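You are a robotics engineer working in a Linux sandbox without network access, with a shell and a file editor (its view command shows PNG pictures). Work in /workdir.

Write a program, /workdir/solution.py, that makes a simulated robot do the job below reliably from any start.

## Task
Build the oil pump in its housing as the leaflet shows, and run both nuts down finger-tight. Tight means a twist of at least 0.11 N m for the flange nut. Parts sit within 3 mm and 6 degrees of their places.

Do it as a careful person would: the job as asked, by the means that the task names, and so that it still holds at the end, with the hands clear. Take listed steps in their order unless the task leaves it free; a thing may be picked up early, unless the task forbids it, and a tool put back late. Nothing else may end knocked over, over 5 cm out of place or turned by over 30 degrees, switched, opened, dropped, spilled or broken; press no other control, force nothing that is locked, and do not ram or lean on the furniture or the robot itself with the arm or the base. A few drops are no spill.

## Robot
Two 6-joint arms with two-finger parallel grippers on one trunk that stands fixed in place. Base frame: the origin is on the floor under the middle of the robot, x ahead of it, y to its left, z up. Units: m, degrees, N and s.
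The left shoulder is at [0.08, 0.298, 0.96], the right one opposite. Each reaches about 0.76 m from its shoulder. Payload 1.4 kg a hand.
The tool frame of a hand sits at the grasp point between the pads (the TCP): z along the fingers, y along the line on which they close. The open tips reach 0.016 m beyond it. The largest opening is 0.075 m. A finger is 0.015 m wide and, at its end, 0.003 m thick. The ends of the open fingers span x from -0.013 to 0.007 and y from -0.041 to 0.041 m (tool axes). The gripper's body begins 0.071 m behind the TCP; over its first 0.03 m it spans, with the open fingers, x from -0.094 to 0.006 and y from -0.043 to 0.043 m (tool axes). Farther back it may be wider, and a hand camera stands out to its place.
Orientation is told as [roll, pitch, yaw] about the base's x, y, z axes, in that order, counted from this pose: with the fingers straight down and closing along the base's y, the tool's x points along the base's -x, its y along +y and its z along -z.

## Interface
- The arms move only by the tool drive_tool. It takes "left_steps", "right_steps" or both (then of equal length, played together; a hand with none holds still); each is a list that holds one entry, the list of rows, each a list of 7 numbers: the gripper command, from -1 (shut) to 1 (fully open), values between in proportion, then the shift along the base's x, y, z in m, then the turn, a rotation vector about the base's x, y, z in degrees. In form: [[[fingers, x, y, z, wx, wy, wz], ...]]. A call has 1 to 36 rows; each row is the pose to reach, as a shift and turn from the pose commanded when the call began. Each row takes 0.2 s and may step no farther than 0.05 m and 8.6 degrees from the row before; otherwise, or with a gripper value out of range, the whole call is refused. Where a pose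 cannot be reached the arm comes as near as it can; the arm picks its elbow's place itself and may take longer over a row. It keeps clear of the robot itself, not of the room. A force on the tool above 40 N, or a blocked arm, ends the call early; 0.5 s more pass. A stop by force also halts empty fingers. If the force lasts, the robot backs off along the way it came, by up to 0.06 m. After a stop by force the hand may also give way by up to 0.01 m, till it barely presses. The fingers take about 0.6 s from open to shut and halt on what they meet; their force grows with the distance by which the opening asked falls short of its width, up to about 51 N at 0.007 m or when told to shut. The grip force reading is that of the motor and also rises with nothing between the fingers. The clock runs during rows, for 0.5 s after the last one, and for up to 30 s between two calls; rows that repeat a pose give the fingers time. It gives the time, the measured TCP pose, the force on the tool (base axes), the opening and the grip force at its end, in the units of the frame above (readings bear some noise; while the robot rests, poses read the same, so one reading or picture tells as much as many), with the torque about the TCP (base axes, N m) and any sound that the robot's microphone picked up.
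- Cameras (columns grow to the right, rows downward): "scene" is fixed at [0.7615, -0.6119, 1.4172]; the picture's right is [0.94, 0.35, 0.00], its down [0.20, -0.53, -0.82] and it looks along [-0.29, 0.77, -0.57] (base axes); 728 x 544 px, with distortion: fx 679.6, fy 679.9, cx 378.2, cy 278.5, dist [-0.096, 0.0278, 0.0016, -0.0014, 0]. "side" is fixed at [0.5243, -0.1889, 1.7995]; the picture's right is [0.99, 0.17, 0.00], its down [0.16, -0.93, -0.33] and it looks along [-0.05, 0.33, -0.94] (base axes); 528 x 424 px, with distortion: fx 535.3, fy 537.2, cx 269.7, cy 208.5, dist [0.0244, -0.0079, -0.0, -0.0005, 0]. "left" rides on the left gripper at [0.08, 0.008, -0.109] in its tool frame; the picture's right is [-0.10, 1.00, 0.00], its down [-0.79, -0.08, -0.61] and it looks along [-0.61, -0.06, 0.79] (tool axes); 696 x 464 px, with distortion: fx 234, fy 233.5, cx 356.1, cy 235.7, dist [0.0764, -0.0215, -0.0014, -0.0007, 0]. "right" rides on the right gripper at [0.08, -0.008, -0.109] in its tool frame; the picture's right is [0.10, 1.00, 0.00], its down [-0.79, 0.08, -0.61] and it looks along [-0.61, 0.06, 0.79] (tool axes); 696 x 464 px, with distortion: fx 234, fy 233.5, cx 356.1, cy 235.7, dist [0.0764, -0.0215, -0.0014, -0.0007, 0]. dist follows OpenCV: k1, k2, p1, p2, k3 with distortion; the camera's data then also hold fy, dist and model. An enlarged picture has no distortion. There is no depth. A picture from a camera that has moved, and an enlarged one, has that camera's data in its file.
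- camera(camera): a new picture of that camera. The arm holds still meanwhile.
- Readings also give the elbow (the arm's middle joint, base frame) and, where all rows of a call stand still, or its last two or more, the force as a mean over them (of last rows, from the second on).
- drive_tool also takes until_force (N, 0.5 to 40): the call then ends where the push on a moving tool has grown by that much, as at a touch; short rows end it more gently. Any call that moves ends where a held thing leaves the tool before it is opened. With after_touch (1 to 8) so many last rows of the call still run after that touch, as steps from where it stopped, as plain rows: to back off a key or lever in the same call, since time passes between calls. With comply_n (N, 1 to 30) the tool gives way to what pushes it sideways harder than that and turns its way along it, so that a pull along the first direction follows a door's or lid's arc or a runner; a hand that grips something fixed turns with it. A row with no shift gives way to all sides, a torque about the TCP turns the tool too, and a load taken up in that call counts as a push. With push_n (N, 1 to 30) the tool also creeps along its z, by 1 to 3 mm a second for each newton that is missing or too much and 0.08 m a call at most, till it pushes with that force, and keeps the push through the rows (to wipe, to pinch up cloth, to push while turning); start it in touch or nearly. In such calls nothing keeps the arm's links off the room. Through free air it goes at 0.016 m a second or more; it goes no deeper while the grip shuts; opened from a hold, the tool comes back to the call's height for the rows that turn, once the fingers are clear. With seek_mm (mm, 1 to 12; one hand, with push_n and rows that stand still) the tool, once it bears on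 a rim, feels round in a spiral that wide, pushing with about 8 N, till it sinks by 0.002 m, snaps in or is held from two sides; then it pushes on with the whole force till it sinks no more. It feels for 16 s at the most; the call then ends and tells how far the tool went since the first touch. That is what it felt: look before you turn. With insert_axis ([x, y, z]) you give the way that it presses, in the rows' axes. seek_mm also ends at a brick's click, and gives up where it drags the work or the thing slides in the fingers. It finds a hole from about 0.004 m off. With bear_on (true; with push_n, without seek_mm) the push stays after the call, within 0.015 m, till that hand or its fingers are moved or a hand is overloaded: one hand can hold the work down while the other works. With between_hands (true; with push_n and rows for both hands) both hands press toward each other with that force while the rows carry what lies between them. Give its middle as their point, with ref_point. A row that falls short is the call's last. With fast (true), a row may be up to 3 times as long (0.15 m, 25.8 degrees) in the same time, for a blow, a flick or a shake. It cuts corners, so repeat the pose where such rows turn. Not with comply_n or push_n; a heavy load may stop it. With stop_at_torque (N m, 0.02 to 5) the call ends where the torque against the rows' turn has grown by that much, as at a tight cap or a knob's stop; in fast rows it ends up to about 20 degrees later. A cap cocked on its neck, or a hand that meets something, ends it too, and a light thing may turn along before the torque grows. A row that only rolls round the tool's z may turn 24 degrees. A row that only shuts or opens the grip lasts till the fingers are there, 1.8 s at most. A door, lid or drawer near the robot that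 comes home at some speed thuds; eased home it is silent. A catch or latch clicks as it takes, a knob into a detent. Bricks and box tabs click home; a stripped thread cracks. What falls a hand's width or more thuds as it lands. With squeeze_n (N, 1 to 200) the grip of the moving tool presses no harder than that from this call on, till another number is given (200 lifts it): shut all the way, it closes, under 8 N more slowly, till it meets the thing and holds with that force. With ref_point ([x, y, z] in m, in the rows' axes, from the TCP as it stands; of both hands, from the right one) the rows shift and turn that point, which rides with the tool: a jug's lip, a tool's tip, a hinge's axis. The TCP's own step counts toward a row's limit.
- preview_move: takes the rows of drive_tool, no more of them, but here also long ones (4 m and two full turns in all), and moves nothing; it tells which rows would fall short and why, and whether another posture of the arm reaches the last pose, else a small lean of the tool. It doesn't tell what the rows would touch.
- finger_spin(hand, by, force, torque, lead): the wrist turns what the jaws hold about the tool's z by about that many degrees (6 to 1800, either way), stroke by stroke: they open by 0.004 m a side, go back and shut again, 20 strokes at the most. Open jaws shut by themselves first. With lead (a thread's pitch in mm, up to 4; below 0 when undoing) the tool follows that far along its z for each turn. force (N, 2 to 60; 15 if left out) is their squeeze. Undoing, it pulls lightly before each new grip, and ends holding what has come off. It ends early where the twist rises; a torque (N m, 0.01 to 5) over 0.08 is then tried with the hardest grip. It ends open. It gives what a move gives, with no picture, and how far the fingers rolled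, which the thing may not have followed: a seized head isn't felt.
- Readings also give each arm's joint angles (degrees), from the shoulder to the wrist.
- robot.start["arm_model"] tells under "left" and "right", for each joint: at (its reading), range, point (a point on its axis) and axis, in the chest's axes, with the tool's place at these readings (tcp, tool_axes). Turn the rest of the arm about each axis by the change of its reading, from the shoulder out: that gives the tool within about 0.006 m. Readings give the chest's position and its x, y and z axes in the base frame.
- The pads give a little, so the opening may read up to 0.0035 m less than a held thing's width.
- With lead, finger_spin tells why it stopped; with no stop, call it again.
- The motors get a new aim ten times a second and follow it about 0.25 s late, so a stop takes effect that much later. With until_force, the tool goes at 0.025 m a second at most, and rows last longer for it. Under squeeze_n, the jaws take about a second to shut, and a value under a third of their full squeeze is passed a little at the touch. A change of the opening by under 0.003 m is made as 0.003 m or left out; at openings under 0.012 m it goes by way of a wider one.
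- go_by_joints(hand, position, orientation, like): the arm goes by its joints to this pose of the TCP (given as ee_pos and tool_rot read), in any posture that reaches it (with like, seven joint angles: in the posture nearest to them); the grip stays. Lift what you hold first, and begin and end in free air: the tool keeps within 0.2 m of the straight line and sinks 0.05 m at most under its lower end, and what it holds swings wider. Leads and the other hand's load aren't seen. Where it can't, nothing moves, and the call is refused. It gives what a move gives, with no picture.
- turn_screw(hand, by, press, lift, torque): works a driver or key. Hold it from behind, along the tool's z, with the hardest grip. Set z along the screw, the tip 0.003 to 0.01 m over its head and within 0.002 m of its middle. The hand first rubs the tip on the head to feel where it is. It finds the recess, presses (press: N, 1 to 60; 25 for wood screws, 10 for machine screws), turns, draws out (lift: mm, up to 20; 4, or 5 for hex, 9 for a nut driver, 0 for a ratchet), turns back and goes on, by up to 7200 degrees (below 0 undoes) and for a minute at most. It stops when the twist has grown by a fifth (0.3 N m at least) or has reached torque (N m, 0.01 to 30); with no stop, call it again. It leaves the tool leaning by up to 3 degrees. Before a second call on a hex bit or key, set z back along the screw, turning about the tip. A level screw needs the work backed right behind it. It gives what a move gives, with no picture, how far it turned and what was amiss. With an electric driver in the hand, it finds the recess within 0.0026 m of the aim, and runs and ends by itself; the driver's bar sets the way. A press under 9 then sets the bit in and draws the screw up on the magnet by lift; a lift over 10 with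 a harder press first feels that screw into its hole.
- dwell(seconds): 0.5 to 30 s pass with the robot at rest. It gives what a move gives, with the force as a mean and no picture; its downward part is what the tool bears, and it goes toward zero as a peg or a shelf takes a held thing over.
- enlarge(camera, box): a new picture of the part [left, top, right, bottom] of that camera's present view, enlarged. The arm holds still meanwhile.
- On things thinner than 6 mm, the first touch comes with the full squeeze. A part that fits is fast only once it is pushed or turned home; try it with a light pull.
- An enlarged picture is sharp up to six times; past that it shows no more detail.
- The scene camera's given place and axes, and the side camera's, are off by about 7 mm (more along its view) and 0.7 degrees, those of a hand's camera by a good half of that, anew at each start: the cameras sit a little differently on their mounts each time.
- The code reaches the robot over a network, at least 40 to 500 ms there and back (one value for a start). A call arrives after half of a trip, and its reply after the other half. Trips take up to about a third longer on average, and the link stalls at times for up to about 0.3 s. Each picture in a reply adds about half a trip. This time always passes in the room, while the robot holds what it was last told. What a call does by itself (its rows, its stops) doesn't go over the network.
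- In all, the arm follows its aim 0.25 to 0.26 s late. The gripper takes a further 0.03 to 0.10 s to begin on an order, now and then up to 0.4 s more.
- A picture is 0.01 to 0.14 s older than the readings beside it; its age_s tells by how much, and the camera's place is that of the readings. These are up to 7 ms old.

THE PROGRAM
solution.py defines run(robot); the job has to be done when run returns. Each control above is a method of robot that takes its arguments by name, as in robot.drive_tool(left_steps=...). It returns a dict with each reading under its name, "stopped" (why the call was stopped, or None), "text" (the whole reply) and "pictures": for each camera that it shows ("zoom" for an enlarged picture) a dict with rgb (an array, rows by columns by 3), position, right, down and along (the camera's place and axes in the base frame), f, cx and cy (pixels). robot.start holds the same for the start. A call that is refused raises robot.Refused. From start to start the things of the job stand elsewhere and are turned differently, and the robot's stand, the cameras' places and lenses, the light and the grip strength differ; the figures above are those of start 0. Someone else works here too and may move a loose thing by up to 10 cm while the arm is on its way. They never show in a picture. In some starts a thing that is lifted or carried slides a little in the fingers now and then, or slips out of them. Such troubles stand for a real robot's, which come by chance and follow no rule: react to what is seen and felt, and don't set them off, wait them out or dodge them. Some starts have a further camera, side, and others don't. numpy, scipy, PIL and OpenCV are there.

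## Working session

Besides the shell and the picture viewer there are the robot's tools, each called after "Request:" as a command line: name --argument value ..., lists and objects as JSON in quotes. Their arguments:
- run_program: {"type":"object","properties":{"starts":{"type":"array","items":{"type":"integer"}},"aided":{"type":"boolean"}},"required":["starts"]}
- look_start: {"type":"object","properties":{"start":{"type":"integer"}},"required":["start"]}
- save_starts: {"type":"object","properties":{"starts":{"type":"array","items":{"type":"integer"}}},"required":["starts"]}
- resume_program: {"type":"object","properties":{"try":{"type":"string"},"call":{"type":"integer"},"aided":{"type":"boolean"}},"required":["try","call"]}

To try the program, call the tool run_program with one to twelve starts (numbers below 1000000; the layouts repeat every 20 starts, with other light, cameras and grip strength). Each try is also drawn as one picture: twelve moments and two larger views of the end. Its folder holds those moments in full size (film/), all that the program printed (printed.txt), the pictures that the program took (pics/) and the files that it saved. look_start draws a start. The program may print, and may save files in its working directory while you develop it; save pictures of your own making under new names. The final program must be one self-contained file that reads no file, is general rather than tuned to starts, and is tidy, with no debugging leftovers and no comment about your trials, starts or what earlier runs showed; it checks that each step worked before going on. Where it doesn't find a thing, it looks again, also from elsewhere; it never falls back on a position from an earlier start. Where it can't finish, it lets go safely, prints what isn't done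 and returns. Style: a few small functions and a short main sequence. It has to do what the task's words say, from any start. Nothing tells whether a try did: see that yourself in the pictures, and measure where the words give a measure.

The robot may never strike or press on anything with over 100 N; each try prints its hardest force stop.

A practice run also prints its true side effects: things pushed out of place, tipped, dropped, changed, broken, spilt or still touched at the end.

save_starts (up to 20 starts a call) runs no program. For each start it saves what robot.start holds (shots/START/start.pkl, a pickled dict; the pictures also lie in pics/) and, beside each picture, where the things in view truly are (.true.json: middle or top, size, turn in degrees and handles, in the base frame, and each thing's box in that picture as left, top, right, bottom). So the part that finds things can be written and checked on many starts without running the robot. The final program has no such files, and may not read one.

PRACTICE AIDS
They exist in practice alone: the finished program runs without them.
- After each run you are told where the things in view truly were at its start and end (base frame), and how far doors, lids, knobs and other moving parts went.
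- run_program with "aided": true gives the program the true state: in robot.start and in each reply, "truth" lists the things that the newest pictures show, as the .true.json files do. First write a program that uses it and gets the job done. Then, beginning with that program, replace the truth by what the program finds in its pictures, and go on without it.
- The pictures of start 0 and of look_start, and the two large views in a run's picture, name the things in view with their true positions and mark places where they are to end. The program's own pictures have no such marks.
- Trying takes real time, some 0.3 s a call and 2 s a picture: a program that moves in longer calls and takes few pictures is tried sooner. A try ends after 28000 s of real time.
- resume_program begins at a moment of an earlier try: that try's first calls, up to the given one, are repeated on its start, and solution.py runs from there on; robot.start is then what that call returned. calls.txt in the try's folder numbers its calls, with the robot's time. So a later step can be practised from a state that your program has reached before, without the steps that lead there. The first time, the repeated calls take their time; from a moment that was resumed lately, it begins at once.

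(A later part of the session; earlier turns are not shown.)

```bash
cd /workdir/src; cat d_*.py e_*.py
```

```text
# ---------------------------------------------------------------- the arms

DOWN = turn(Y, np.pi)
JOINT_AXES = (Z, Y, Y, Y, X, Z)
LINKS = np.array([(0.02, 0, 0), (0, 0, 0.264), (0.245, 0, 0.06), (0, 0, -0.074), (0, 0, 0), (-0.044, 0, -0.1663)])
MASSES = np.array([0, 1.47, 0.98, 0.47, 0.4, 0.7])
MASS_CENTRES = np.array([(0, 0, 0), (0, 0, 0.13), (0.12, 0, 0.054), (0, 0, -0.05), (0, 0, -0.04), (0, 0, -0.08)])
JOINT_RANGE = np.array([[-140, -80, -56, -170, -80, -112], [140, 110, 78, -6, 80, 112]]) * DEG
FRICTION = np.array([0.4, 1.65, 1.0, 0.92, 0.78, 0.67]) * DEG
PLAY = np.array([0.11, 0, 0, 0.03, 0.05, 0.04]) * DEG
OPEN = 75 * MM
FINGER = np.array([(16, 5.4, -3, 3.2), (-12, 6.6, -29, 7.3), (-56, 8.5, -70, 23)])  # z, front, back, thickness


def chain(joints):
    """The frames of the six joints and of the tool, in the arm's own base frame."""
    pose, frames = SAME, []
    for i, axis in enumerate(JOINT_AXES):
        frames.append(pose @ turn(axis, joints[..., i]))
        pose = frames[-1] @ shift(*LINKS[i])
    return np.array(frames + [pose @ DOWN])


def solve_joints(pose):
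    """The joint angles for one or many tool poses; out of reach, the elbow comes out straight."""
    flange = pose @ DOWN
    wrist = (flange @ shift(*-LINKS[5]))[..., :3, 3]
    swing = np.arctan2(wrist[..., Y], wrist[..., X])
    rest = turn(Z, -swing) @ flange
    pitch = np.arctan2(rest[..., 0, 2], rest[..., 2, 2])
    out = np.hypot(wrist[..., X], wrist[..., Y]) - LINKS[0, X] - LINKS[3, Z] * np.sin(pitch)
    up = wrist[..., Z] - LINKS[3, Z] * np.cos(pitch)
    a, b = norm(LINKS[1]), norm(LINKS[2])
    bend = np.arccos(np.clip((out ** 2 + up ** 2 - a * a - b * b) / (2 * a * b), -1, 1))
    shoulder = np.arctan2(out, up) - np.arctan2(b * np.sin(bend), a + b * np.cos(bend))
    elbow = bend - np.arctan2(LINKS[2, X], LINKS[2, Z])
    return np.stack([swing, shoulder, elbow, pitch - shoulder - elbow, -np.arcsin(np.clip(rest[..., 1, 2], -1, 1)),
                     np.arctan2(rest[..., 1, 0], rest[..., 1, 1])], -1)


def joint_room(joints):
    """How far the joints are inside their working range."""
    return np.minimum(joints - JOINT_RANGE[0], JOINT_RANGE[1] - joints).min(-1)


def gravity_load(joints):
    frames = chain(joints)
    centres = [moved(frame, centre[None])[..., 0, :] for frame, centre in zip(frames, MASS_CENTRES)]
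    levers = [sum(MASSES[k] * (centres[k] - frames[j][..., :3, 3]) for k in range(j, 6)) for j in range(6)]
    return np.stack([(np.cross(lever, [0, 0, -9.81]) * frame[..., :3, axis]).sum(-1)
                     for lever, frame, axis in zip(levers, frames, JOINT_AXES)], -1)


def hand_corners(width):
    """The convex pieces of a hand in its tool frame: four of the fingers, rail, motor and camera."""
    half = width / MM / 2
    pieces = [np.array([(x, side * y, z) for z, front, back, thick in FINGER[i:i + 2]
                        for y in (half, half + thick) for x in (front, back)])
              for i in (0, 1) for side in (1, -1)]
    return pieces + [box((-94, 8), (-52, 52), (-85, -56)), box((-76, -12), (-32, 32), (-270, -85)),
                     box((72, 104), (-25, 25), (-136, -104))]


def hand_blocks(width):
    """The pieces of a hand, a little enlarged, as things that block a view."""
    return [(Block(c + 0.5 * np.sign(c - c.mean(0))), SAME) for c in hand_corners(width)]


def hand_skin(width):
    """Points all over a hand, densest at the fingertips."""
    skin = []
    for corners, counts in zip(hand_corners(width), 2 * [(9, 2, 5)] + 2 * [(6, 2, 6)] + [(7, 7, 2), (3, 3, 7), (4, 4, 4)]):
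        shares = box(*(np.linspace(0, 1, n) for n in counts))[:, None]
        skin.append(np.where(box((0, 1), (0, 1), (0, 1)), shares, 1 - shares).prod(-1) @ corners)
    return np.vstack(skin) * MM


OPEN_HAND = hand_skin(OPEN)


def finger_edges(width):
    """The edges of the fingers that their own hand's camera sees against the bench."""
    corners = np.array([(8.1, 19.1, -44.3), (6.7, 7.3, -12.3), (5.6, 3.85, 11.7), (5.4, 3.2, 15.7), (5.4, 0.3, 15.7),
                        (-2.9, 0.2, 15.7), (-14.1, 0.06, 3.7), (-23.4, 0.54, -6.3), (-38.2, 1.64, -22.3)])
    fingers = [(corners + (0, width / MM / 2, 0)) * (1, side, 1) for side in (1, -1)]
    return Wire(*[line for f in fingers for line in zip(f, f[1:], (20, 14, 3, 4, 5, 10, 7, 10))])


def pose_path(start, end, step):
    """Poses on the straight way between two poses, about `step` apart, without the first."""
    way = gap(start, end)
    count = int(max(norm(way[:3]), 0.2 * norm(way[3:])) / step) + 1
    return np.array([shift(*start[:3, 3]) @ twist(way * t) @ shift(*-start[:3, 3]) @ start
                     for t in np.linspace(0, 1, count + 1)[1:]])


class Calibration:
    """Where a hand and its camera truly are, fitted to all the camera's sightings of the jig.

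    Six unknowns each for the camera's mount, the arm's base, the joints' offsets, their sag under
    load and their play. A state is the motors' angles and where the joints are in their play (-1 to 1).
    """
    DOUBT = np.r_[[0.004] * 3, [0.007] * 3, 0.02, 0.02, 0.008, 0.01, 0.01, 0.02, [0.035] * 6,
                  1e-6, 0.004, 0.004, 0.02, 0.02, 1e-6, 0.55 * PLAY + 1e-6]
    SLACK = 0.06 * DEG

    def __init__(self, base, mount):
        self.told = base, mount
        self.expected = np.vstack([np.zeros((4, 6)), PLAY])
        self.errors = self.expected.copy()
        self.prior = np.diag(self.DOUBT ** -2.0)
        self.cov = inv(self.prior)
        self.sightings, self.rest = [], np.zeros(6)

    @property
    def mount(self):
        return twist(self.errors[0]) @ self.told[1]

    @property
    def base(self):
        return self.told[0] @ twist(self.errors[1])

    @property
    def play(self):
        return self.errors[4]

    def fitted_joints(self, state):
        joints = state[0] + self.errors[2]
        return joints + self.errors[3] * gravity_load(joints) + self.play * state[1]

    def nearby(self, angles):
        """What the fit left unexplained at the last sighting still holds near that posture."""
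        last = self.sightings[-1][0][0] if self.sightings else 0
        return self.rest * np.exp(-norm(angles - last, axis=-1, keepdims=True) / (30 * DEG))

    def frames(self, state):
        return self.base @ chain(self.fitted_joints(state) + self.nearby(state[0]))

    def angles_for(self, pose):
        joints = solve_joints(inv(self.base) @ pose)
        angles = joints - self.errors[3] * gravity_load(joints - self.errors[3] * gravity_load(joints)) - self.errors[2]
        return angles - self.nearby(angles)

    def camera_and_rates(self, state):
        """The fitted camera pose, and its twist for each unknown."""
        joints = self.fitted_joints(state)
        frames = chain(joints)
        back = inv(frames[6] @ self.mount)
        by_joint = np.stack([adjoint(back @ frame)[:, 3 + axis] for frame, axis in zip(frames, JOINT_AXES)], 1)
        factors = 1, gravity_load(joints), state[1]
        return self.base @ inv(back), np.hstack([adjoint(inv(self.mount)), adjoint(back), *[by_joint * f for f in factors]])

    def camera_cov(self, state):
        rates = self.camera_and_rates(state)[1]
        return rates @ self.cov @ rates.T + rates[:, 12:18] @ rates[:, 12:18].T * self.SLACK ** 2

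    def set_mount(self, mount, cov):
        self.errors[0] = self.expected[0] = untwist(mount @ inv(self.told[1]))
        self.prior[:6, :6] = inv(cov + spread(0.3, 0.3, 0.1, 0.1)) + np.diag(self.DOUBT[:6] ** -2.0)

    def add(self, state, camera, cov):
        """Refits all unknowns with a new sighting, which replaces those from much the same state."""
        self.sightings = [(old, *seen) for old, *seen in self.sightings
                          if norm(old[0] - state[0]) > 8 * DEG or old[1][0] * state[1][0] < 0]
        self.sightings.append((state, camera, cov))
        for _ in range(3):
            stiffness, pull = self.prior.copy(), self.prior @ (self.expected - self.errors).ravel()
            for state, camera, cov in self.sightings:
                fitted, rates = self.camera_and_rates(state)
                slack = rates[:, 12:18] * self.SLACK
                weight, miss = inv(cov + slack @ slack.T), untwist(inv(fitted) @ camera)
                stiffness += rates.T @ weight @ rates
                pull += rates.T @ weight @ miss
            self.cov = inv(stiffness)
            self.errors += (self.cov @ pull).reshape(5, 6)
        self.rest = self.SLACK * slack.T @ weight @ (miss - rates @ self.cov @ pull)


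class Arm:
    """One arm. Its joints stick until the command leads them by their friction, so every move adds that lead."""

    def __init__(self, robot, name):
        self.robot, self.name, self.sign = robot, name, 1 if name == 'left' else -1
        self.shoulder = shift(0.06, 0.3 * self.sign, 0.96)
        self.lead = np.array([-FRICTION, FRICTION])
        self.way, self.trail, self.opening, self.aim_known = np.zeros(6), np.zeros(6), OPEN, False
        self.part = self.hold = self.origin = None  # what it carries, how, and from where
        self.motors = self.aim = self.read_motors(robot.start)
        self.lens = View(robot.start['pictures'][name])
        self.model = Calibration(self.shoulder, inv(self.nominal(self.motors)) @ self.lens.pose)
        self.read(robot.start)

    def nominal(self, angles):
        return self.shoulder @ chain(angles)[6]

    def read_motors(self, reply):
        """The joint readings, sharpened by the finer reading of the tool's position."""
        signs = [-self.sign, 1, 1, 1, self.sign, self.sign]
        motors = (np.delete(reply[f'{self.name}_joint angles'], 2) - [0, 0, 90, 90, 90, 0]) * signs * DEG
        places = self.nominal(motors + 1e-5 * np.eye(7, 6))[:, :3, 3]
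        rates = (places[:6] - places[6]) / 1e-5
        return motors + rates @ np.linalg.solve(rates.T @ rates + 0.01 * np.eye(3), reply[f'{self.name}_ee_pos'] - places[6])

    def read(self, reply):
        motors = self.read_motors(reply)
        self.trail = np.clip(self.trail + (self.motors - motors) / np.maximum(self.model.play, 0.03 * DEG), -1, 1)
        self.reply, self.motors, self.width = reply, motors, reply[f'{self.name}_gripper_width']

    @property
    def state(self):
        return self.motors, self.trail

    @property
    def angles(self):
        return self.motors + self.model.play * self.trail

    @property
    def tool(self):
        return self.model.frames(self.state)[6]

    @property
    def camera(self):
        return self.tool @ self.model.mount

    @property
    def camera_cov(self):
        return self.model.camera_cov(self.state)

    @property
    def holds(self):
        return self.part is not None and self.width > 5 * MM and self.reply[f'{self.name}_grip_force'] > 5

    def correct(self, camera, cov):
        self.model.add(self.state, camera, cov)

    def skeleton(self, angles):
        """Points along the links and on the hand."""
        frames = self.model.frames((angles, 0))
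        return np.vstack([*np.linspace(frames[:-1, :3, 3], frames[1:, :3, 3], 6), moved(frames[6], OPEN_HAND[::8])])

    def take_over(self):
        """Makes the commanded pose known, by commanding the pose that the arm is in."""
        self.aim, self.aim_known, pose = self.motors, True, self.nominal(self.motors)
        angles = Rotation.from_matrix((pose @ DOWN)[:3, :3]).as_euler('xyz', degrees=True)
        self.read(self.robot.go_by_joints(hand=self.name, position=pose[:3, 3].tolist(),
                                          orientation=angles.tolist(), like=self.reply[f'{self.name}_joint angles']))

    def send(self, aims, **options):
        """Plays joint aims as rows; True if they ended at a torque that was asked for."""
        rows = [self.aim]
        for aim in aims:
            step = gap(self.nominal(rows[-1]), self.nominal(aim))
            rows += list(np.linspace(rows[-1], aim, int(max(norm(step[:3]) / 0.047, norm(step[3:]) / (8.2 * DEG))) + 2)[1:])
        for chunk in np.array_split(rows[1:], (len(rows) + 34) // 36):
            steps = [[2 * self.opening / OPEN - 1, *(gap(self.nominal(self.aim), pose) / [1, 1, 1, DEG, DEG, DEG]).tolist()]
                     for pose in self.nominal(chunk)]
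            self.read(self.robot.drive_tool(**{f'{self.name}_steps': [steps]}, **options))
            stopped = self.reply['stopped']
            self.aim = self.motors if stopped else chunk[-1]
            self.aim_known &= not stopped and 'out of reach' not in self.reply['text']
            if stopped and 'torque grew' in stopped:
                return True
            if stopped:
                raise Trouble(stopped)
        return False

    def leads(self, way):
        return self.lead.mean(0) + way * ((self.lead[1] - self.lead[0]) / 2 + self.model.play)

    def resting(self, angles):
        """An aim that moves nothing but keeps the play taken up."""
        return angles + self.leads(self.way * [0.6, 0, 0, 0.3, 0.45, 0.4])

    def follow(self, path, free=True, **options):
        """Leads the joints along a path of angles. A free move also teaches the friction."""
        if not self.aim_known:
            self.take_over()
        steps = np.diff([self.angles, *path], axis=0)
        ways = np.clip(steps / (0.02 * DEG), -1, 1)
        self.way = np.where(abs(ways[-1]) == 1, ways[-1], self.way)
        aims = path + self.leads(ways) + np.clip(steps, -0.5 * DEG, 0.5 * DEG) * [0.4, -0.15, -0.15, 0.1, 0.4, 0.25]
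        stopped = self.send([*aims, aims[-1], aims[-1], self.resting(path[-1])], **options)
        if free:
            note('lag', abs(path[-1] - self.angles).max() / DEG)  # DEV
            if abs(path[-1] - self.angles).max() > 4 * DEG:
                self.send([self.angles])
                self.aim_known = False
                raise Trouble(f'the {self.name} arm is held up')
            learnt = 0.5 * np.clip(path[-1] - self.angles, -0.4 * DEG, 0.4 * DEG)
            self.lead += learnt * [ways[-1] == -1, ways[-1] == 1]
            self.lead = np.clip(self.lead, [-1.8 * FRICTION, 0.1 * FRICTION], [-0.1 * FRICTION, 1.8 * FRICTION])
        return stopped

    def trace(self, poses, free=True, **options):
        return self.follow(self.model.angles_for(poses) + self.angles - self.model.angles_for(self.tool), free, **options)

    def glide(self, pose, step=4 * MM, free=True):
        self.trace(pose_path(self.tool, pose, step), free)

    def nudge(self, goal, point, tolerance):
        """One small step of a frame in the hand toward a goal, by as few joints as pay off."""
        frames = self.model.frames(self.state)
        here = frames[6] @ point
        axes = frames[range(6), :3, JOINT_AXES]
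        rates = np.c_[np.cross(axes, here[:3, 3] - frames[:6, :3, 3]), axes].T / tolerance[:, None]
        miss, scatter = gap(here, goal) / tolerance, np.array([0.06, 0.15, 0.2, 0.1, 0.06, 0.08]) * DEG
        options = []
        for used in box((0, 1), (0, 1), (0, 1))[np.indices((8, 8)).reshape(2, -1).T[1:]].reshape(-1, 6):
            step = np.linalg.lstsq(rates * used, miss, rcond=None)[0]
            options.append((30 * np.sum((miss - rates @ step) ** 4) + norm(rates * used * scatter) ** 2, step))
        self.follow(np.array([self.angles + min(options, key=lambda o: o[0])[1]]))

    def settle(self, goal, point=SAME, across=0.7, up=0.8, tilt=0.8):
        """Nudges a frame in the hand to a goal; the tolerance (mm, degrees) widens the longer it takes."""
        tolerance = np.sqrt(np.diag(spread(across, up, tilt, tilt)))
        for count in range(16):
            if abs(gap(self.tool @ point, goal) / tolerance).max() < 1 + (count / 10) ** 3:
                break
            self.nudge(goal, point, tolerance)

    def set_jaws(self, opening):
        self.opening = float(np.clip(opening, 0, OPEN))
        self.send([self.resting(self.angles)] * 3)


# ---------------------------------------------------------------- the bench

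class FixedCamera:
    def __init__(self, robot, name):
        self.name, self.lens = name, View(robot.start['pictures'][name])
        self.camera, self.camera_cov, self.known = self.lens.pose, spread(12, 12, 0.6, 0.6), False

    def correct(self, camera, cov):
        self.camera, self.camera_cov, self.known = camera, cov, True


class Bench:
    """The robot's arms and cameras, and all that is known of the things before them."""

    def __init__(self, robot):
        self.robot = robot
        self.arms = [Arm(robot, name) for name in ('left', 'right')]
        self.cameras = [FixedCamera(robot, name) for name in ('side', 'scene') if name in robot.start['pictures']]
        self.parts, self.holder = pump_parts(), Part('holder', HOLDER, 'wood', 90)
        self.jig = None

    @property
    def viewers(self):
        return self.arms + [camera for camera in self.cameras if camera.known]

    @property
    def loose(self):
        return [part for part in (*self.parts, self.holder) if not part.seated]

    def other(self, arm):
        return self.arms[arm is self.arms[0]]

    def yaw_of(self, pose):
        return heading((inv(self.jig) @ pose)[:, X])

    def things(self, without=None):
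        known = [(p.body, p.pose) for p in (*self.parts, self.holder) if p is not without] + [(JIG, self.jig)]
        return [thing for thing in known if thing[1] is not None]

    def landmarks(self):
        """What the cameras take their bearings on, and what may hide it, in the jig's frame."""
        firm = [JIG] + [part.body for part in self.parts if part.seated and part.body is COVER]
        return placed(inv(self.jig), [(body if body in firm else Screen(body), pose) for body, pose in self.things()])

    def obstacles(self, without=None):
        """Points on all known things, on the leaflet behind the jig and over the neighbouring workplace."""
        leaflet = box(np.arange(-0.2, 0.2, 0.01), [LEAFLET], np.arange(0, 0.27, 0.01))
        leaflet[:, Y] += 0.3 * leaflet[:, Z]
        neighbour = box(np.arange(NEIGHBOUR[X], 0.6, 0.01), np.arange(NEIGHBOUR[Y], 0.2, 0.01), [0.01, 0.02, 0.03, 0.045])
        return cKDTree(np.vstack([moved(pose, body.skin) for body, pose in self.things(without)]
                                 + [moved(self.jig, np.vstack([leaflet, neighbour]))]))

    def clearance(self, obstacles, poses, skin):
        """How near a hand comes to anything in each pose; parts far from the fingers count as nearer."""
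        points, margin = moved(poses, skin), 0.03 * np.maximum(norm(skin, axis=1) - 0.04, 0)
        near = obstacles.query(points, distance_upper_bound=0.03)[0] - margin
        return np.minimum(near, 3 * (points[..., Z] - BENCH_HEIGHT - 2 * margin)).min(-1)

    def look(self, viewer, points=None):
        """A new picture from an arm or a fixed camera, enlarged to some points if they are given."""
        if points is None:
            view = View(self.robot.camera(camera=viewer.name)['pictures'][viewer.name])
        else:
            pixels, size = viewer.lens.lens(moved(inv(viewer.camera), points)), viewer.lens.size
            half = np.clip(np.ptp(pixels, axis=0) / 2 + 6, size / 14, size / 2)
            centre = np.clip((pixels.min(0) + pixels.max(0)) / 2, half, size - half)
            corners = np.r_[centre - half, centre + half].astype(int).tolist()
            view = View(self.robot.enlarge(camera=viewer.name, box=corners)['pictures']['zoom'])
        view.pose = viewer.camera
        for arm in self.arms:
            view.hands += placed(arm.tool, hand_blocks(arm.width + arm.holds * MM)[:-1 if arm is viewer else None])
        return view

    def take_bearing(self, viewer, view):
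        """Corrects a view, and the knowledge of its camera, by where the jig shows in it."""
        at_jig = adjoint(shift(*-self.jig[:3, 3]) @ view.pose)
        cov = 4 * at_jig @ viewer.camera_cov @ at_jig.T + spread(3, 3, 0.6, 0.6)
        rough = locate([view], self.landmarks(), self.jig, cov, (), min(3 * np.sqrt(np.trace(cov[:3, :3])), 0.08))
        fit = fit_edges([view], self.landmarks(), rough.pose, cov, (), (12, 8, 5, 3, 2))
        note('bearing', viewer.name, fit.quality, gap(self.jig, fit.pose))  # DEV
        if fit.quality < 0.5:
            snap('nobearing', [view], placed(fit.pose, self.landmarks()))  # DEV
            return False
        view.pose = self.jig @ inv(fit.pose) @ view.pose
        viewer.correct(view.pose, inv(at_jig) @ fit.cov @ inv(at_jig).T)
        return True

    def look_around(self, *arms):
        """Whole pictures from some arms, which take their bearings on them, and from the fixed cameras."""
        views = [self.look(viewer) for viewer in self.viewers if viewer in (*arms, *self.cameras)]
        for arm, view in zip(arms, views):
            self.take_bearing(arm, view)
        return views

    def look_at_pump(self, viewers, part):
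        """Enlarged views of the housing and of a part near it, from the viewers that get their bearings."""
        region = np.vstack([part.around(5 * MM), moved(self.jig, layers(CASING, PLATE, DECK) * MM)])
        views = [self.look(viewer, region) for viewer in viewers]
        return [view for viewer, view in zip(viewers, views) if self.take_bearing(viewer, view)]

    def refit(self, views, part, cov, reach):
        """Updates a part's pose from some views; False if they don't show it."""
        rough = locate(views, part.things, part.pose, cov, self.things(part), reach)
        fit = locate(views, part.things, rough.pose, cov, self.things(part), reach)
        note('refit', part.name, np.round(fit.shares, 2), gap(part.pose, fit.pose))  # DEV
        snap('refit ' + part.name, views, placed(fit.pose, part.things), self.things(part))  # DEV
        if fit.quality > 0.45:
            part.pose = fit.pose
        return fit.quality > 0.45
```

```bash
cd /workdir/src; cat f_*.py g_*.py h_*.py
```

```text
# ---------------------------------------------------------------- getting about

def hand_pose(point, yaw, tilt):
    """The tool at a point, its camera side turned away from `yaw` and its fingers leaning toward it."""
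    return shift(*point) @ turn(Z, yaw) @ turn(Y, -tilt) @ DOWN


def joint_path(arm, start, end):
    way = gap(arm.nominal(start), arm.nominal(end))
    t = np.linspace(0, 1, int(max(norm(way[:3]) / 0.025, abs(end - start).max() / (5 * DEG))) + 4)[1:, None]
    return start + (end - start) * t * t * (3 - 2 * t)


def passing_angles(arm, poses):
    """Joint angles for poses on the way; where the arm does not reach one, the fingers lean as far as it takes."""
    leans = np.arange(-40, 41) * DEG
    outward = np.array([shift(*at) @ turn(Z, heading(at - arm.shoulder[:3, 3])) for at in poses[:, :3, 3]])
    angles = arm.model.angles_for(outward @ turn(Y, leans[:, None]) @ inv(outward) @ poses)
    strain = abs(leans)[:, None] - 20 * np.minimum(joint_room(angles) + 2 * DEG, 0)
    return np.clip(angles[strain.argmin(0), range(len(poses))], JOINT_RANGE[0] - 3 * DEG, JOINT_RANGE[1] + 2 * DEG)


def travel(bench, arm, goal):
    """Moves the hand up, across and down to a pose, as high as it takes to clear everything."""
    skin = np.vstack([OPEN_HAND] + ([moved(arm.hold, arm.part.body.skin)] if arm.part else []))[::2]
    start, obstacles = arm.tool, bench.obstacles(arm.part)
    for level in np.arange(0.05 if arm.part else 0.1, 0.3, 0.015) + BENCH_HEIGHT:
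        lifted, above = (raised(pose, max(level - pose[Z, 3], 0)) for pose in (start, goal))
        across = joint_path(arm, *passing_angles(arm, np.array([lifted, above])))
        if bench.clearance(obstacles, arm.model.frames((across, 0))[6], skin).min() > 18 * MM:
            break
    up, down = (passing_angles(arm, pose_path(a, b, 9 * MM)) if abs(a - b).max() > MM else []
                for a, b in ((start, lifted), (above, goal)))
    arm.follow(np.array([*up, *across, *down]))
    note('travel', arm.name, level, gap(arm.tool, goal))  # DEV


def home_pose(arm):
    """Clear of the work, with the hand's camera overlooking it."""
    return hand_pose((0.3, 0.49 * arm.sign, 1.0), 5 * DEG * arm.sign, 18 * DEG)


def go_home(bench, *arms):
    for arm in arms:
        if norm(gap(arm.tool, home_pose(arm))[:3]) > 0.03:
            travel(bench, arm, home_pose(arm))
            arm.set_jaws(OPEN)
            arm.aim_known = False


def viewpoint(arm, target, aside, slant, distance):
    """The tool pose from which the hand's camera sees a point clear of its own fingers; angles in degrees."""
    yaw = heading(target - arm.shoulder[:3, 3]) + aside * DEG * arm.sign
    eye = hand_pose(target, yaw, slant * DEG) @ shift(z=-distance)
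    return hand_pose(eye[:3, 3], yaw, (slant - 20) * DEG) @ shift(*-arm.model.mount[:3, 3])


def face(bench, arm, target, aside, slant, distance):
    """Brings a hand's camera to bear on a point, at more of a slant if the arm is too short."""
    for extra in range(0, 44, 4):
        pose = viewpoint(arm, target, aside, min(slant + extra, 64), distance + extra * 3 * MM)
        if joint_room(arm.model.angles_for(pose)) > 5 * DEG:
            break
    travel(bench, arm, pose)


def find_fingers(bench, arm):
    """Finds how the camera sits on a hand, from where it sees the fingers."""
    things = [(finger_edges(arm.width), SAME)]
    view = bench.look(arm, moved(arm.tool, box((0, 0.015), (-0.065, 0.065), (-0.04, 0.03))))
    view.pose, view.hands = arm.model.mount, []
    starts = [shift(*view.pose[:3, Z] * depth * MM) for depth in (-8, 0, 8)]
    starts = [shift(*view.slide(placed(start, things), (), 18 * MM)[1]) @ start for start in starts]
    fit = best(fit_edges([view], things, start, spread(4, 4, 0.3, 0.3), prior=SAME) for start in starts)
    note('fingers', fit.quality, untwist(fit.pose))  # DEV
    if fit.quality > 0.6:
        arm.model.set_mount(inv(fit.pose) @ arm.model.mount, fit.cov)
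    return fit.quality > 0.6


def calibrate(bench, arm):
    """Looks at the fingers, and at the jig from several sides."""
    mounted = False
    for sight in (0, 50, 0.4), (50, 35, 0.3), (0, 25, 0.28), (-50, 35, 0.3), (15, 62, 0.34):
        face(bench, arm, raised(bench.jig, 0.03)[:3, 3], *sight)
        mounted = mounted or find_fingers(bench, arm)
        bench.take_bearing(arm, bench.look(arm))
    return mounted and len(arm.model.sightings) >= 3


# ---------------------------------------------------------------- finding things

GRID_STEP = 3 * MM


def grid(xs, ys):
    return np.stack(np.meshgrid(np.arange(*xs, GRID_STEP), np.arange(*ys, GRID_STEP), [0.0]), -1)[:, :, 0]


def votes(seen, colour):
    """From the colours seen by some views: near 1 where they agree on this one, near -1 where on the bare bench."""
    seen = np.array(seen)
    return ((seen == colour).sum(0) - (seen == 'bench').sum(0)) / ((seen != '').sum(0) + 0.5)


def spots_of(floor, score, size):
    """The points of a grid where blobs of about some size have their middles, the strongest first."""
    score = ndimage.gaussian_filter(score.clip(0), size / GRID_STEP)
    score += 0.1 * ndimage.gaussian_filter(score, 3 * size / GRID_STEP)
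    peaks = (score == ndimage.maximum_filter(score, int(4 * size / GRID_STEP))) & (score > 0.07)
    note('spots', np.sort(score[peaks])[::-1][:8].round(2).tolist())  # DEV
    return floor[peaks][np.argsort(-score[peaks])]


def recognise(bench, views, body, guesses):
    """How well the views show a body near any of some poses, and where."""
    things, blockers, reach = [(body, SAME)], bench.things(), min(0.8 * body.radius + 5 * MM, 0.06)
    ranked = sorted(guesses, key=lambda pose: -sum(view.slide([(body, pose)], blockers, reach)[0] for view in views))
    fits = max(([locate([view], things, pose, spread(20, 0.5, 1, 8), blockers, reach) for view in views]
                for pose in ranked[:3]), key=lambda fits: sum(fit.quality for fit in fits))
    note('recognise', round(body.radius * 1e3), [round(f.quality, 2) for f in fits], [(f.pose[:3, 3] * 1e3).round().tolist() for f in fits])  # DEV
    snap(f'recognise {round(body.radius * 1e3)}', views, [(body, best(fits).pose)], blockers)  # DEV
    pose = best(fits).pose
    weights = [fit.quality ** 8 * view.leverage(pose)[:2, :2] + 1e-9 * np.eye(2) for fit, view in zip(fits, views)]
    middle = np.linalg.solve(sum(weights), sum(weight @ fit.pose[:2, 3] for weight, fit in zip(weights, fits)))
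    shown, whole = (sum(len(view.outline([(body, pose)], some)[0]) for view in views) for some in (blockers, ()))
    return np.mean([fit.quality for fit in fits]) * (shown > 0.5 * whole), shift(*middle - pose[:2, 3]) @ pose


def find_jig(bench):
    """Finds the housing by its navy plate, with the arms drawn aside if they hide it."""
    floor = grid((0.2, 0.9), (-0.6, 0.6)) + (0, 0, BENCH_HEIGHT)
    for viewers in bench.cameras, bench.cameras + bench.arms:
        for viewer in viewers:
            views = [bench.look(viewer)]
            for spot in spots_of(floor, votes([views[0].colours(floor, ())], 'navy'), 0.045)[:3]:
                quality, pose = recognise(bench, views, JIG, shift(*spot) @ turn(Z, np.arange(0, 360, 9) * DEG))
                if quality > 0.65:
                    bench.jig = shift(*pose[:2, 3], BENCH_HEIGHT) @ turn(Z, heading(pose[:, X]))
                    return True
        for arm in bench.arms:
            arm.follow(joint_path(arm, arm.angles, arm.model.angles_for(home_pose(arm))))
    raise Trouble('the pump housing is not to be seen')


def register_cameras(bench):
    for camera in bench.cameras:
        if not camera.known:
            bench.take_bearing(camera, bench.look(camera, moved(bench.jig, JIG.skin * 1.3)))


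def forget_moved(bench, views):
    """Forgets the places of loose things where the views show the bare bench; True if there are any."""
    places = {part: moved(part.pose, 0.7 * part.body.skin + 0.3 * part.body.middle)
              for part in bench.loose if part.pose is not None}
    for part, core in places.items():
        note('vote', part.name, votes([view.colours(core, bench.things(part)) for view in views], part.colour).mean())  # DEV
        if votes([view.colours(core, bench.things(part)) for view in views], part.colour).mean() < -0.05:
            part.pose = None
    return any(part.pose is None for part in places)


def name_spot(bench, views, spot, parts, enough):
    """Looks closely at a spot with the two cameras that see it best; the part that is there gets its pose."""
    middle, size = spot + (0, 0, 8 * MM), 1.5 * max(part.body.radius for part in parts) + 0.01
    patch = middle + box(*[np.linspace(-6, 6, 4) * MM] * 3)
    rim = spot + layers(ring(size), 0)
    merit = [np.mean(view.colours(patch, bench.things()) == parts[0].colour) * view.pixels_per_metre(shift(*spot))
             * np.isin(view.colours(rim, ()), ('bench', 'navy')).mean() for view in views]
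    close = [bench.look(bench.viewers[i], middle + box((-size, size), (-size, size), (0, size)))
             for i in np.argsort(merit)[-2:] if merit[i] > 0]
    if close:
        kinds = {p.body: p for p in sorted(parts, key=lambda p: -norm(seat_pose(bench, p)[:3, 3] - spot))}
        quality, pose, part = max(((*recognise(bench, close, body, sum(part.rests(spot, 12), [])), part)
                                   for body, part in kinds.items()), key=lambda found: found[0])
        if quality > enough:
            part.pose = pose


def unexplained_spots(bench, views, colour, size):
    """Where the views show blobs of a colour on this workplace that no known thing accounts for."""
    places = grid((-0.48, 0.45), (-0.36, LEAFLET))
    floor = moved(bench.jig, places)
    floor[..., Z] += np.max([body.heights(moved(inv(at), floor)) for body, at in bench.things() if body in (JIG, HOLDER)], 0)
    probes = floor + (0, 0, 10 * MM)
    rays = [probes - view.pose[:3, 3] for view in views]
    seen = np.array([view.colours(probes - 9 * MM * ray / ray[..., Z:], bench.things()) for view, ray in zip(views, rays)])
    bare = (seen == 'bench').any(0)
    on_bench = np.any([np.minimum(bare.cumsum(i), bare.sum(i, keepdims=True) - bare.cumsum(i)) > 9 for i in (0, 1)], 0)
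    ours = (places[..., X] < NEIGHBOUR[X]) | (places[..., Y] < NEIGHBOUR[Y])
    stands_out = (colour != 'grey') | (floor[..., Z] < BENCH_HEIGHT + 20 * MM)
    return spots_of(floor, votes(seen, colour) * on_bench * ours * stands_out, size)


def find_missing(bench, views, enough):
    """Examines the spots that have the colour of a missing thing."""
    for colour in 'wood', 'grey', 'blue', 'yellow':
        kin = [part for part in bench.loose if part.colour == colour and part.pose is None]
        for spot in unexplained_spots(bench, views, colour, 0.25 * min(p.body.radius for p in kin))[:10] if kin else ():
            missing = [part for part in kin if part.pose is None]
            if missing and not any(part.covers(spot) for part in kin if part not in missing):
                name_spot(bench, views, spot, missing, enough)


def survey(bench, wanted):
    """Checks that the loose things are where they were, and looks for those that are not, also from nearer by."""
    for ahead, enough in (None, 0.7), (0.42, 0.65), (0.6, 0.55):
        for arm in bench.arms if ahead else ():
            face(bench, arm, np.array([ahead, 0.2 * arm.sign, BENCH_HEIGHT]), -20, 30, 0.36)
        register_cameras(bench)
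        views = bench.look_around(*bench.arms)
        forget_moved(bench, views)
        find_missing(bench, views, enough)
        snap('survey', views, bench.things())  # DEV
        audit(bench)  # DEV
        if all(part.pose is not None for part in bench.loose):
            break
    go_home(bench, *bench.arms)
    if wanted.pose is None:
        raise Trouble(f'the {wanted.name} is not to be seen')


# ---------------------------------------------------------------- choosing grips

SPINS = np.arange(0, 360, 6)
TILTS = np.r_[-42:42:6, 42:64:3]
JAW_GAP = 12 * MM
TRUNK_FRONT = 0.175


def grips_on(part):
    """All tool poses on a part, by spin about its axis and by tilt of the fingers."""
    leaning = turn(Y, -TILTS * DEG) @ DOWN
    tips = moved(leaning, box(FINGER[0, 1:3], [0], FINGER[0, :1]) * MM)
    leaning[:, X, 3], leaning[:, Z, 3] = 4.6 * MM - tips[..., X].max(1), -tips[..., Z].min(1)
    return shift(*np.r_[part.axis, part.tips] * MM) @ turn(Z, SPINS * DEG)[:, None] @ leaning


def grip_costs(bench, part, pose, obstacles, fine=False):
    """How awkward each grip is for each arm, with the part at a pose; `fine` work wants a well bent elbow."""
    tools = pose @ grips_on(part)
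    angles, higher = np.array([[arm.model.angles_for(raised(tools, up)) for arm in bench.arms] for up in (0, 0.035)])
    room = np.minimum(joint_room(angles), joint_room(higher)) + 2 * DEG
    usable = (room > 0).any(0) & (abs(tools[..., Z, Y]) < 0.3) & (tools[..., Z, Z] < -0.3)
    usable &= moved(tools, np.vstack(hand_corners(OPEN)) * MM)[..., X].min(-1) > TRUNK_FRONT
    clear = np.zeros(usable.shape)
    clear[usable] = bench.clearance(obstacles, tools[usable], hand_skin(part.width * MM + JAW_GAP))
    cost = (4.2 * np.exp(-room / (6 * DEG)) + (1 + 3 * fine) * np.exp((JOINT_RANGE[0, 2] - angles[..., 2]) / (25 * DEG))
            + (angles[..., 5] / (70 * DEG)) ** 2 + ((TILTS - 22) / 25) ** 2 + 30 * np.exp(-clear / (2.5 * MM))
            + (tools[..., Z, Y] / 0.1) ** 2)
    for tried in part.tried:
        cost += 2 * np.exp(-norm((tools - tried) * [2, 2, 2, 50], axis=(-2, -1)) ** 2)
    return np.where((room > 0) & (clear > 1 * MM), cost, np.inf)


def seat_pose(bench, part, height=None, yaw=0.0):
    x, y, z = part.seat
    return bench.jig @ shift(x * MM, y * MM, (z if height is None else height) * MM) @ turn(Z, yaw)


def turned_stations(bench, part, pose, obstacles, step, fine=False):
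    """(pose, grip costs) of an upright part, turned in steps of some degrees about the axis of its grips."""
    costs, axis = grip_costs(bench, part, pose, obstacles, fine), shift(*np.multiply(part.axis, MM))
    return [(pose @ axis @ turn(Z, yaw * DEG) @ inv(axis), np.roll(costs, -yaw // 6, axis=1)) for yaw in range(0, 360, step)]


def free_spots(bench, part, obstacles):
    """A few places apart from each other where a part can be set down, the most central first."""
    spots, chosen = box(np.arange(0.32, 0.6, 0.02), np.arange(-0.3, 0.31, 0.02), [BENCH_HEIGHT]), []
    for spot in sorted(spots, key=lambda spot: norm(spot[:2] - (0.36, 0))):
        if obstacles.query(spot)[0] > part.body.radius + 0.03 and all(norm(spot - other) > 0.11 for other in chosen):
            chosen.append(spot)
    return chosen[:7]


def layovers(bench, part, obstacles):
    """Stations on the bench where a part can be taken anew: standing, or lying as it does now but turned."""
    stations = []
    for spot in free_spots(bench, part, obstacles):
        stations += turned_stations(bench, part, shift(*spot), obstacles, 12)
        for yaw in SPINS[::5] if part.pose[Z, Z] < 0.5 else ():
            pose = shift(*spot[:2]) @ turn(Z, yaw * DEG) @ shift(*-part.pose[:2, 3]) @ part.pose
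            pose = raised(pose, BENCH_HEIGHT - moved(pose, part.body.skin)[:, Z].min())
            stations.append((pose, grip_costs(bench, part, pose, obstacles)))
    return stations


def plan_move(bench, part):
    """The first leg of the easiest way to the seat: the arm, its grip, the goal and whether that is the seat."""
    obstacles = bench.obstacles(part)
    off_flats = 1.0 * ((SPINS % 60 != 30) & (part.body is NUT))[:, None]
    take = grip_costs(bench, part, part.pose, obstacles) + off_flats
    goals = seats = turned_stations(bench, part, seat_pose(bench, part, part.release + 6), obstacles,
                                    part.period if part.keyed else 6, fine=True)
    if min((take + costs).min() for _, costs in seats) > 8:
        stops = layovers(bench, part, obstacles)
        for _ in range(2):
            onward = np.min([costs for _, costs in goals], axis=0) + off_flats
            goals = seats + [(pose, costs + (costs + onward).min() + 2) for pose, costs in stops]
    totals = np.array([take + costs for _, costs in goals])
    goal, arm, spin, tilt = np.unravel_index(totals.argmin(), totals.shape)
    note('plan', part.name, totals.min(), bench.arms[arm].name, SPINS[spin], TILTS[tilt], goal < len(seats), goals[goal][0][:3, 3])  # DEV
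    if totals.min() == np.inf:
        raise part.lost('cannot be gripped where it is')
    return bench.arms[arm], grips_on(part)[spin, tilt], goals[goal][0], goal < len(seats)
```

```bash
cd /workdir/src; cat i_*.py j_*.py k_*.py
```

```text
# ---------------------------------------------------------------- taking and placing

def look_closely(bench, arm, part, doubt):
    """Measures a part that may be `doubt` millimetres off against the hand; if the pump hides it, the pump instead."""
    if in_sight(moved(part.pose, part.body.skin), arm.camera[:3, 3], bench.things(part)).mean() < 0.5:
        bench.take_bearing(arm, bench.look(arm))
        return
    view = bench.look(arm, part.around(4 * doubt * MM))
    if not bench.refit([view], part, spread(1, 0.5, 0.3, 3) * doubt ** 2, 4 * doubt * MM):
        raise part.lost('is not where it was')


def pick(bench, arm, part, grip):
    above = moved(part.pose, part.body.skin)[:, Z].max() - (part.pose @ grip)[Z, 3] + 28 * MM
    arm.opening = part.width * MM + JAW_GAP
    part.tried += part.pose @ grip,
    travel(bench, arm, raised(part.pose @ grip, above))
    if forget_moved(bench, bench.look_around(arm)):
        raise Trouble('something has been moved')
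    look_closely(bench, arm, part, 4)
    arm.settle(raised(part.pose @ grip, above), across=1.2, up=4, tilt=1.5)
    arm.glide(raised(part.pose @ grip, 1 * MM), free=False)
    look_closely(bench, arm, part, 1.5)
    arm.settle(part.pose @ grip)
    note('at grip', gap(arm.tool, part.pose @ grip))  # DEV
    if norm(gap(arm.tool, part.pose @ grip)[:3]) > 3 * MM:
        raise part.lost('does not get between the fingers')
    hold = inv(arm.tool) @ part.pose
    arm.set_jaws(0)
    note('shut', arm.width, gap(arm.tool, part.pose @ grip))  # DEV
    if abs(arm.width / MM - part.width) > 3.5:
        arm.set_jaws(part.width * MM + JAW_GAP)
        raise part.lost('was missed by the grip')
    arm.part, arm.hold, arm.origin = part, hold, part.pose
    arm.glide(raised(arm.tool, 15 * MM))


def let_go(arm):
    arm.set_jaws(arm.width + 10 * MM)
    arm.part = None
    arm.glide(raised(arm.tool, 0.04))


def watch(bench, arm, pose):
    """Brings the free hand's camera to where it best sees the held part at a pose, well clear of the other arm."""
    watcher, tool, target = bench.other(arm), pose @ inv(arm.hold), pose[:3, 3]
    blockers = placed(tool, hand_blocks(arm.width)) + bench.things(arm.part)
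    limbs, obstacles = cKDTree(arm.skeleton(arm.angles)), bench.obstacles()

    def merit(lookout):
        angles, eye = watcher.model.angles_for(lookout), (lookout @ watcher.model.mount)[:3, 3]
        body = watcher.skeleton(angles)
        free = joint_room(angles) > 5 * DEG and limbs.query(body)[0].min() > 0.12 and obstacles.query(body)[0].min() > 0.05
        crossing = norm(np.cross(unit(eye - target), unit(arm.camera[:3, 3] - target)))
        return free * crossing * in_sight(moved(pose, arm.part.body.skin[::3]), eye, blockers).mean()

    lookouts = [viewpoint(watcher, target, *sight) for sight in box(range(-45, 46, 15), (42, 52, 62), [0.38])]
    travel(bench, watcher, max([home_pose(watcher), *lookouts], key=merit))


def measure_held(bench, arm):
    """Finds how the part sits in the hand, with both hands' cameras."""
    part = arm.part
    part.pose = arm.tool @ arm.hold
    views = bench.look_at_pump(bench.arms, part)
    part.pose = arm.tool @ arm.hold
    if not (arm.holds and bench.refit(views, part, spread(4, 4, 5, 5), 12 * MM)):
        raise Trouble(f'the {part.name} is not seen in the hand')
    arm.hold = inv(arm.tool) @ part.pose


def line_up(bench, arm, gate):
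    """Brings the held part to hover just over a pose."""
    arm.glide(raised(gate, 4 * MM) @ inv(arm.hold))
    for _ in range(5):
        arm.settle(raised(gate, 2.5 * MM), arm.hold, across=0.4, up=1.2, tilt=0.6)
        measure_held(bench, arm)
        miss = gap(arm.part.pose, gate)
        note('hover', miss)  # DEV
        if norm(miss[:2]) < 0.6 * MM and norm(miss[3:]) < 1.5 * DEG:
            break


def lower(arm, goal):
    """Leads the held part down to a pose in short steps, with a wiggle if it catches; False if it stays caught."""
    def lead_to(height, angle=0):
        arm.glide(raised(goal, height) @ turn(Z, angle * DEG) @ inv(arm.hold), 2 * MM, free=False)
        note('down', height, angle, gap(arm.tool @ arm.hold, goal), arm.reply[arm.name + '_wrist_force'])  # DEV
        return gap(goal, arm.tool @ arm.hold)[Z]

    for height in np.arange(0, gap(goal, arm.tool @ arm.hold)[Z] - 2 * MM, 4 * MM)[::-1]:
        if lead_to(height) > height + (3.2 if height == 0 else 6) * MM:
            wiggles = (0, 2, -2, 0) if arm.part.keyed else (0, -8, -16)
            if all(lead_to(height - 2 * MM, angle) > height + 3.2 * MM for angle in wiggles):
                return False
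    return True


def mesh_angle(bench):
    """How far the inner rotor has to be turned to mesh with the outer one, as that has come to lie."""
    outer, inner = bench.parts[:2]
    views = bench.look_at_pump(bench.arms, outer)
    outer.pose = best(fit_edges(views, outer.things, seat_pose(bench, outer, yaw=yaw * DEG), spread(0.3, 0.3, 0.3, 10),
                                bench.things(outer)) for yaw in range(0, outer.period, 12)).pose
    note('mesh', bench.yaw_of(outer.pose) / DEG)  # DEV
    return wrapped(bench.yaw_of(outer.pose), outer.period * DEG) * inner.period / outer.period


def insert(bench, arm, goal):
    """Leads the held part through each of its gates and lets it go; `goal` tells how it is to be turned."""
    part, yaw = arm.part, bench.yaw_of(goal)
    travel(bench, arm, seat_pose(bench, part, part.gates[0] + 16, yaw) @ inv(arm.hold))
    watch(bench, arm, seat_pose(bench, part, part.gates[0], yaw))
    measure_held(bench, arm)
    if part.body is INNER_ROTOR:
        yaw += mesh_angle(bench)
    elif not part.keyed:
        yaw = bench.yaw_of(part.pose)
    for gate, depth in zip(part.gates, [*np.subtract(part.gates[:-1], 8), part.release]):
        for _ in range(5):
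            line_up(bench, arm, seat_pose(bench, part, gate, yaw))
            if lower(arm, seat_pose(bench, part, depth, yaw)):
                break
        else:
            raise Trouble(f'the {part.name} does not go in')
    if part.body is INNER_ROTOR:
        arm.glide(seat_pose(bench, part, part.release, bench.yaw_of(goal)) @ inv(arm.hold), free=False)
    part.pose = seat_pose(bench, part, yaw=bench.yaw_of(arm.tool @ arm.hold))
    let_go(arm)


def set_down(bench, arm, goal):
    """Puts the held part on the bench, to be looked for afresh."""
    part = arm.part
    travel(bench, arm, raised(goal, 18 * MM) @ inv(arm.hold))
    part.pose = arm.tool @ arm.hold
    if bench.refit([bench.look(arm, part.around(10 * MM))], part, spread(2, 2, 4, 4), 10 * MM):
        arm.hold = inv(arm.tool) @ part.pose
    arm.settle(raised(goal, 12 * MM), arm.hold, across=1.5, up=4, tilt=1)
    arm.glide(raised(goal, -5 * MM) @ inv(arm.hold), 2 * MM, free=False)
    note('set down', gap(arm.tool @ arm.hold, goal))  # DEV
    let_go(arm)
    part.pose = None


def look_over(bench, arm, part):
    """Measures a part on the pump from above, from other sides if need be; False if it is not to be seen."""
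    for aside in 0, 40, -40:
        face(bench, arm, seat_pose(bench, part, DECK)[:3, 3], aside, 16, 0.26)
        if bench.refit(bench.look_at_pump(bench.arms, part), part, spread(1, 6, 4, 12), 12 * MM):
            return True
    return False


def check_seated(bench, arm, part):
    """Whether a part that was let go has come to rest in its seat."""
    seat = part.pose
    if not look_over(bench, arm, part):
        raise part.lost('is not seen in its seat')
    miss = gap(seat, part.pose)
    askew = part.body in (INNER_ROTOR, COVER) and abs(wrapped(bench.yaw_of(part.pose) / DEG, part.period)) > 3.5
    return norm(miss[:3]) < 2.5 * MM and norm(miss[3:5]) < 5 * DEG and not askew


def bring(bench, part):
    """Takes a part one leg of the way to its seat; True once it is there."""
    survey(bench, part)
    arm, grip, goal, last_leg = plan_move(bench, part)
    pick(bench, arm, part, grip)
    (insert if last_leg else set_down)(bench, arm, goal)
    go_home(bench, bench.other(arm))
    part.seated = last_leg and check_seated(bench, arm, part)
    return part.seated


# ---------------------------------------------------------------- running a nut down

PITCH, NUT_HOME = 1.25, 51.3
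TIGHT = 0.42  # N m as read; up to 0.2 of that is the wrist's own friction


def plan_strokes(bench, nut):
    """The arm, the grip at which a stroke ends, and the longest stroke that pays."""
    shaft = moved(raised(bench.parts[1].pose, 7 * MM), INNER_ROTOR.skin)
    obstacles = cKDTree(np.vstack([bench.obstacles(nut).data, shaft]))
    costs = grip_costs(bench, nut, seat_pose(bench, nut, NUT_HOME + 5), obstacles, fine=True)
    spans = 60, 120, 180
    totals = np.array([np.mean([np.roll(costs, -i, axis=1) for i in range(-1, span // 6 + 1)], axis=0) + 600 / span
                       for span in spans])
    span, arm, spin, tilt = np.unravel_index(totals.argmin(), totals.shape)
    note('strokes', totals.min(), arm, spans[span], SPINS[spin], TILTS[tilt])  # DEV
    if totals.min() == np.inf:
        raise Trouble(f'there is no room to turn the {nut.name}')
    return bench.arms[arm], grips_on(nut)[spin, tilt], spans[span] * DEG


class Spanner:
    """A hand at work on a nut. Angles count anticlockwise about the stud, from where a stroke ends."""
    OPENING = 28 * MM

    def __init__(self, bench, nut):
        self.bench, self.nut = bench, nut
        self.arm, self.grip, self.span = plan_strokes(bench, nut)

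    @property
    def height(self):
        return (self.nut.pose[Z, 3] - BENCH_HEIGHT) / MM

    @property
    def angle(self):
        return wrapped(heading(self.arm.tool[:, Y]) - heading(self.tool_at(self.span / 2)[:, Y])) + self.span / 2

    def tool_at(self, angle, above=0):
        return seat_pose(self.bench, self.nut, self.height + above, angle) @ self.grip

    def flats_near(self, angle):
        return angle + wrapped(heading(self.nut.pose[:, X]) - heading(self.tool_at(angle)[:, Y]), 60 * DEG)

    def swing(self, angle, step=7.5, **options):
        angles = np.linspace(self.angle, angle, int(abs(angle - self.angle) / (step * DEG)) + 2)[1:]
        return self.arm.follow(self.arm.model.angles_for(self.tool_at(angles)), **options)

    def inspect(self):
        return self.bench.refit(self.bench.look_at_pump([self.arm], self.nut), self.nut, spread(0.2, 1, 0.3, 10), 4 * MM)

    def approach(self):
        self.arm.opening = self.OPENING
        self.nut.tried += tuple(self.tool_at(np.linspace(0, self.span, 3)))
        travel(self.bench, self.arm, self.tool_at(self.span, 20))
        self.inspect()
        self.arm.settle(self.tool_at(self.span, 16), across=1.5, up=4, tilt=1.5)
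        self.arm.glide(self.tool_at(self.span))

    def take_hold(self):
        self.swing(self.flats_near(self.span - 24 * DEG))
        self.inspect()
        self.arm.settle(self.tool_at(self.flats_near(self.angle)), across=1.3, up=1.2, tilt=1.5)
        self.arm.set_jaws(0)
        if abs(self.arm.width / MM - self.nut.width) > 3.5:
            raise Trouble(f'the grip missed the {self.nut.name}')

    def tighten(self):
        """Leans on the nut a little more at a time; True if it stands up to the full twist."""
        stud, tool = seat_pose(self.bench, self.nut), self.arm.tool
        for extra in range(2, 21, 2):
            angles = self.arm.model.angles_for(np.array([tool, stud @ turn(Z, -extra * DEG) @ inv(stud) @ tool]))
            self.arm.send([angles[1] + self.arm.leads(np.sign(angles[1] - angles[0]))] * 2)
            note('tighten', extra, self.angle / DEG, self.arm.reply[self.arm.name + '_torque'], self.arm.width)  # DEV
            if self.arm.reply[f'{self.arm.name}_torque'][Z] > TIGHT:
                return True
        return False

    def stroke(self):
        """Turns the nut on by one stroke; True if it was tight almost from the start."""
        self.take_hold()
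        start, nearly_home = self.angle, self.height < NUT_HOME + 1
        try:
            stopped = self.swing(0, 3.5 if nearly_home else 7.5, free=False, stop_at_torque=0.15)
            return stopped and self.tighten() and start - self.angle < 30 * DEG
        finally:
            turned = self.angle - start
            note('stroke', self.height, start / DEG, self.angle / DEG, self.arm.width)  # DEV
            self.nut.pose = self.nut.pose @ turn(Z, turned) @ shift(z=PITCH * MM * turned / (2 * np.pi))
            self.arm.set_jaws(self.OPENING)


def run_down(bench, nut):
    """Runs a nut down its stud; True if it is then tight and lies on the cover."""
    survey(bench, nut)
    spanner = Spanner(bench, nut)
    spanner.approach()
    tight = any(spanner.stroke() for _ in range(45))
    return tight and look_over(bench, spanner.arm, nut) and spanner.height < NUT_HOME + 1.2


# ---------------------------------------------------------------- the job

def stand_back(bench):
    """Takes both hands home. A part that is still held is put back; one that has dropped is to be looked for."""
    for arm in sorted(bench.arms, key=lambda arm: arm.holds):
        if arm.holds:
            set_down(bench, arm, arm.origin)
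        if arm.part:
            arm.part.pose = None
        if arm.opening == 0:
            let_go(arm)
        go_home(bench, arm)
    return True


def persist(bench, step, *things):
    """Repeats a step, each time from the hands' home, until it has worked; False if it never does."""
    for _ in range(10):
        try:
            if bench.jig is not None:
                stand_back(bench)
            if step(bench, *things):
                return True
        except (Trouble, bench.robot.Refused) as trouble:
            print(f'Setback: {trouble}')
            note('TROUBLE', trouble)  # DEV
    return False


def run(robot):
    robot = Log(robot)  # DEV
    bench = Bench(robot)
    steps = [('find the housing', find_jig),
             *[(f'calibrate the {arm.name} arm', calibrate, arm) for arm in bench.arms],
             *[(f'fit the {part.name}', bring, part) for part in bench.parts],
             *[(f'tighten the {nut.name}', run_down, nut) for nut in bench.parts[-2:]]]
    while steps and persist(bench, *steps[0][1:]):
        note('DONE', steps[0][0])  # DEV
        steps.pop(0)
    undone = [step[0] for step in steps]
    if bench.jig is not None and not persist(bench, stand_back):
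        undone.append('take the hands away')
    print(f'Not done: {", ".join(undone)}.' if undone else 'The pump is built and both nuts are tight.')
```

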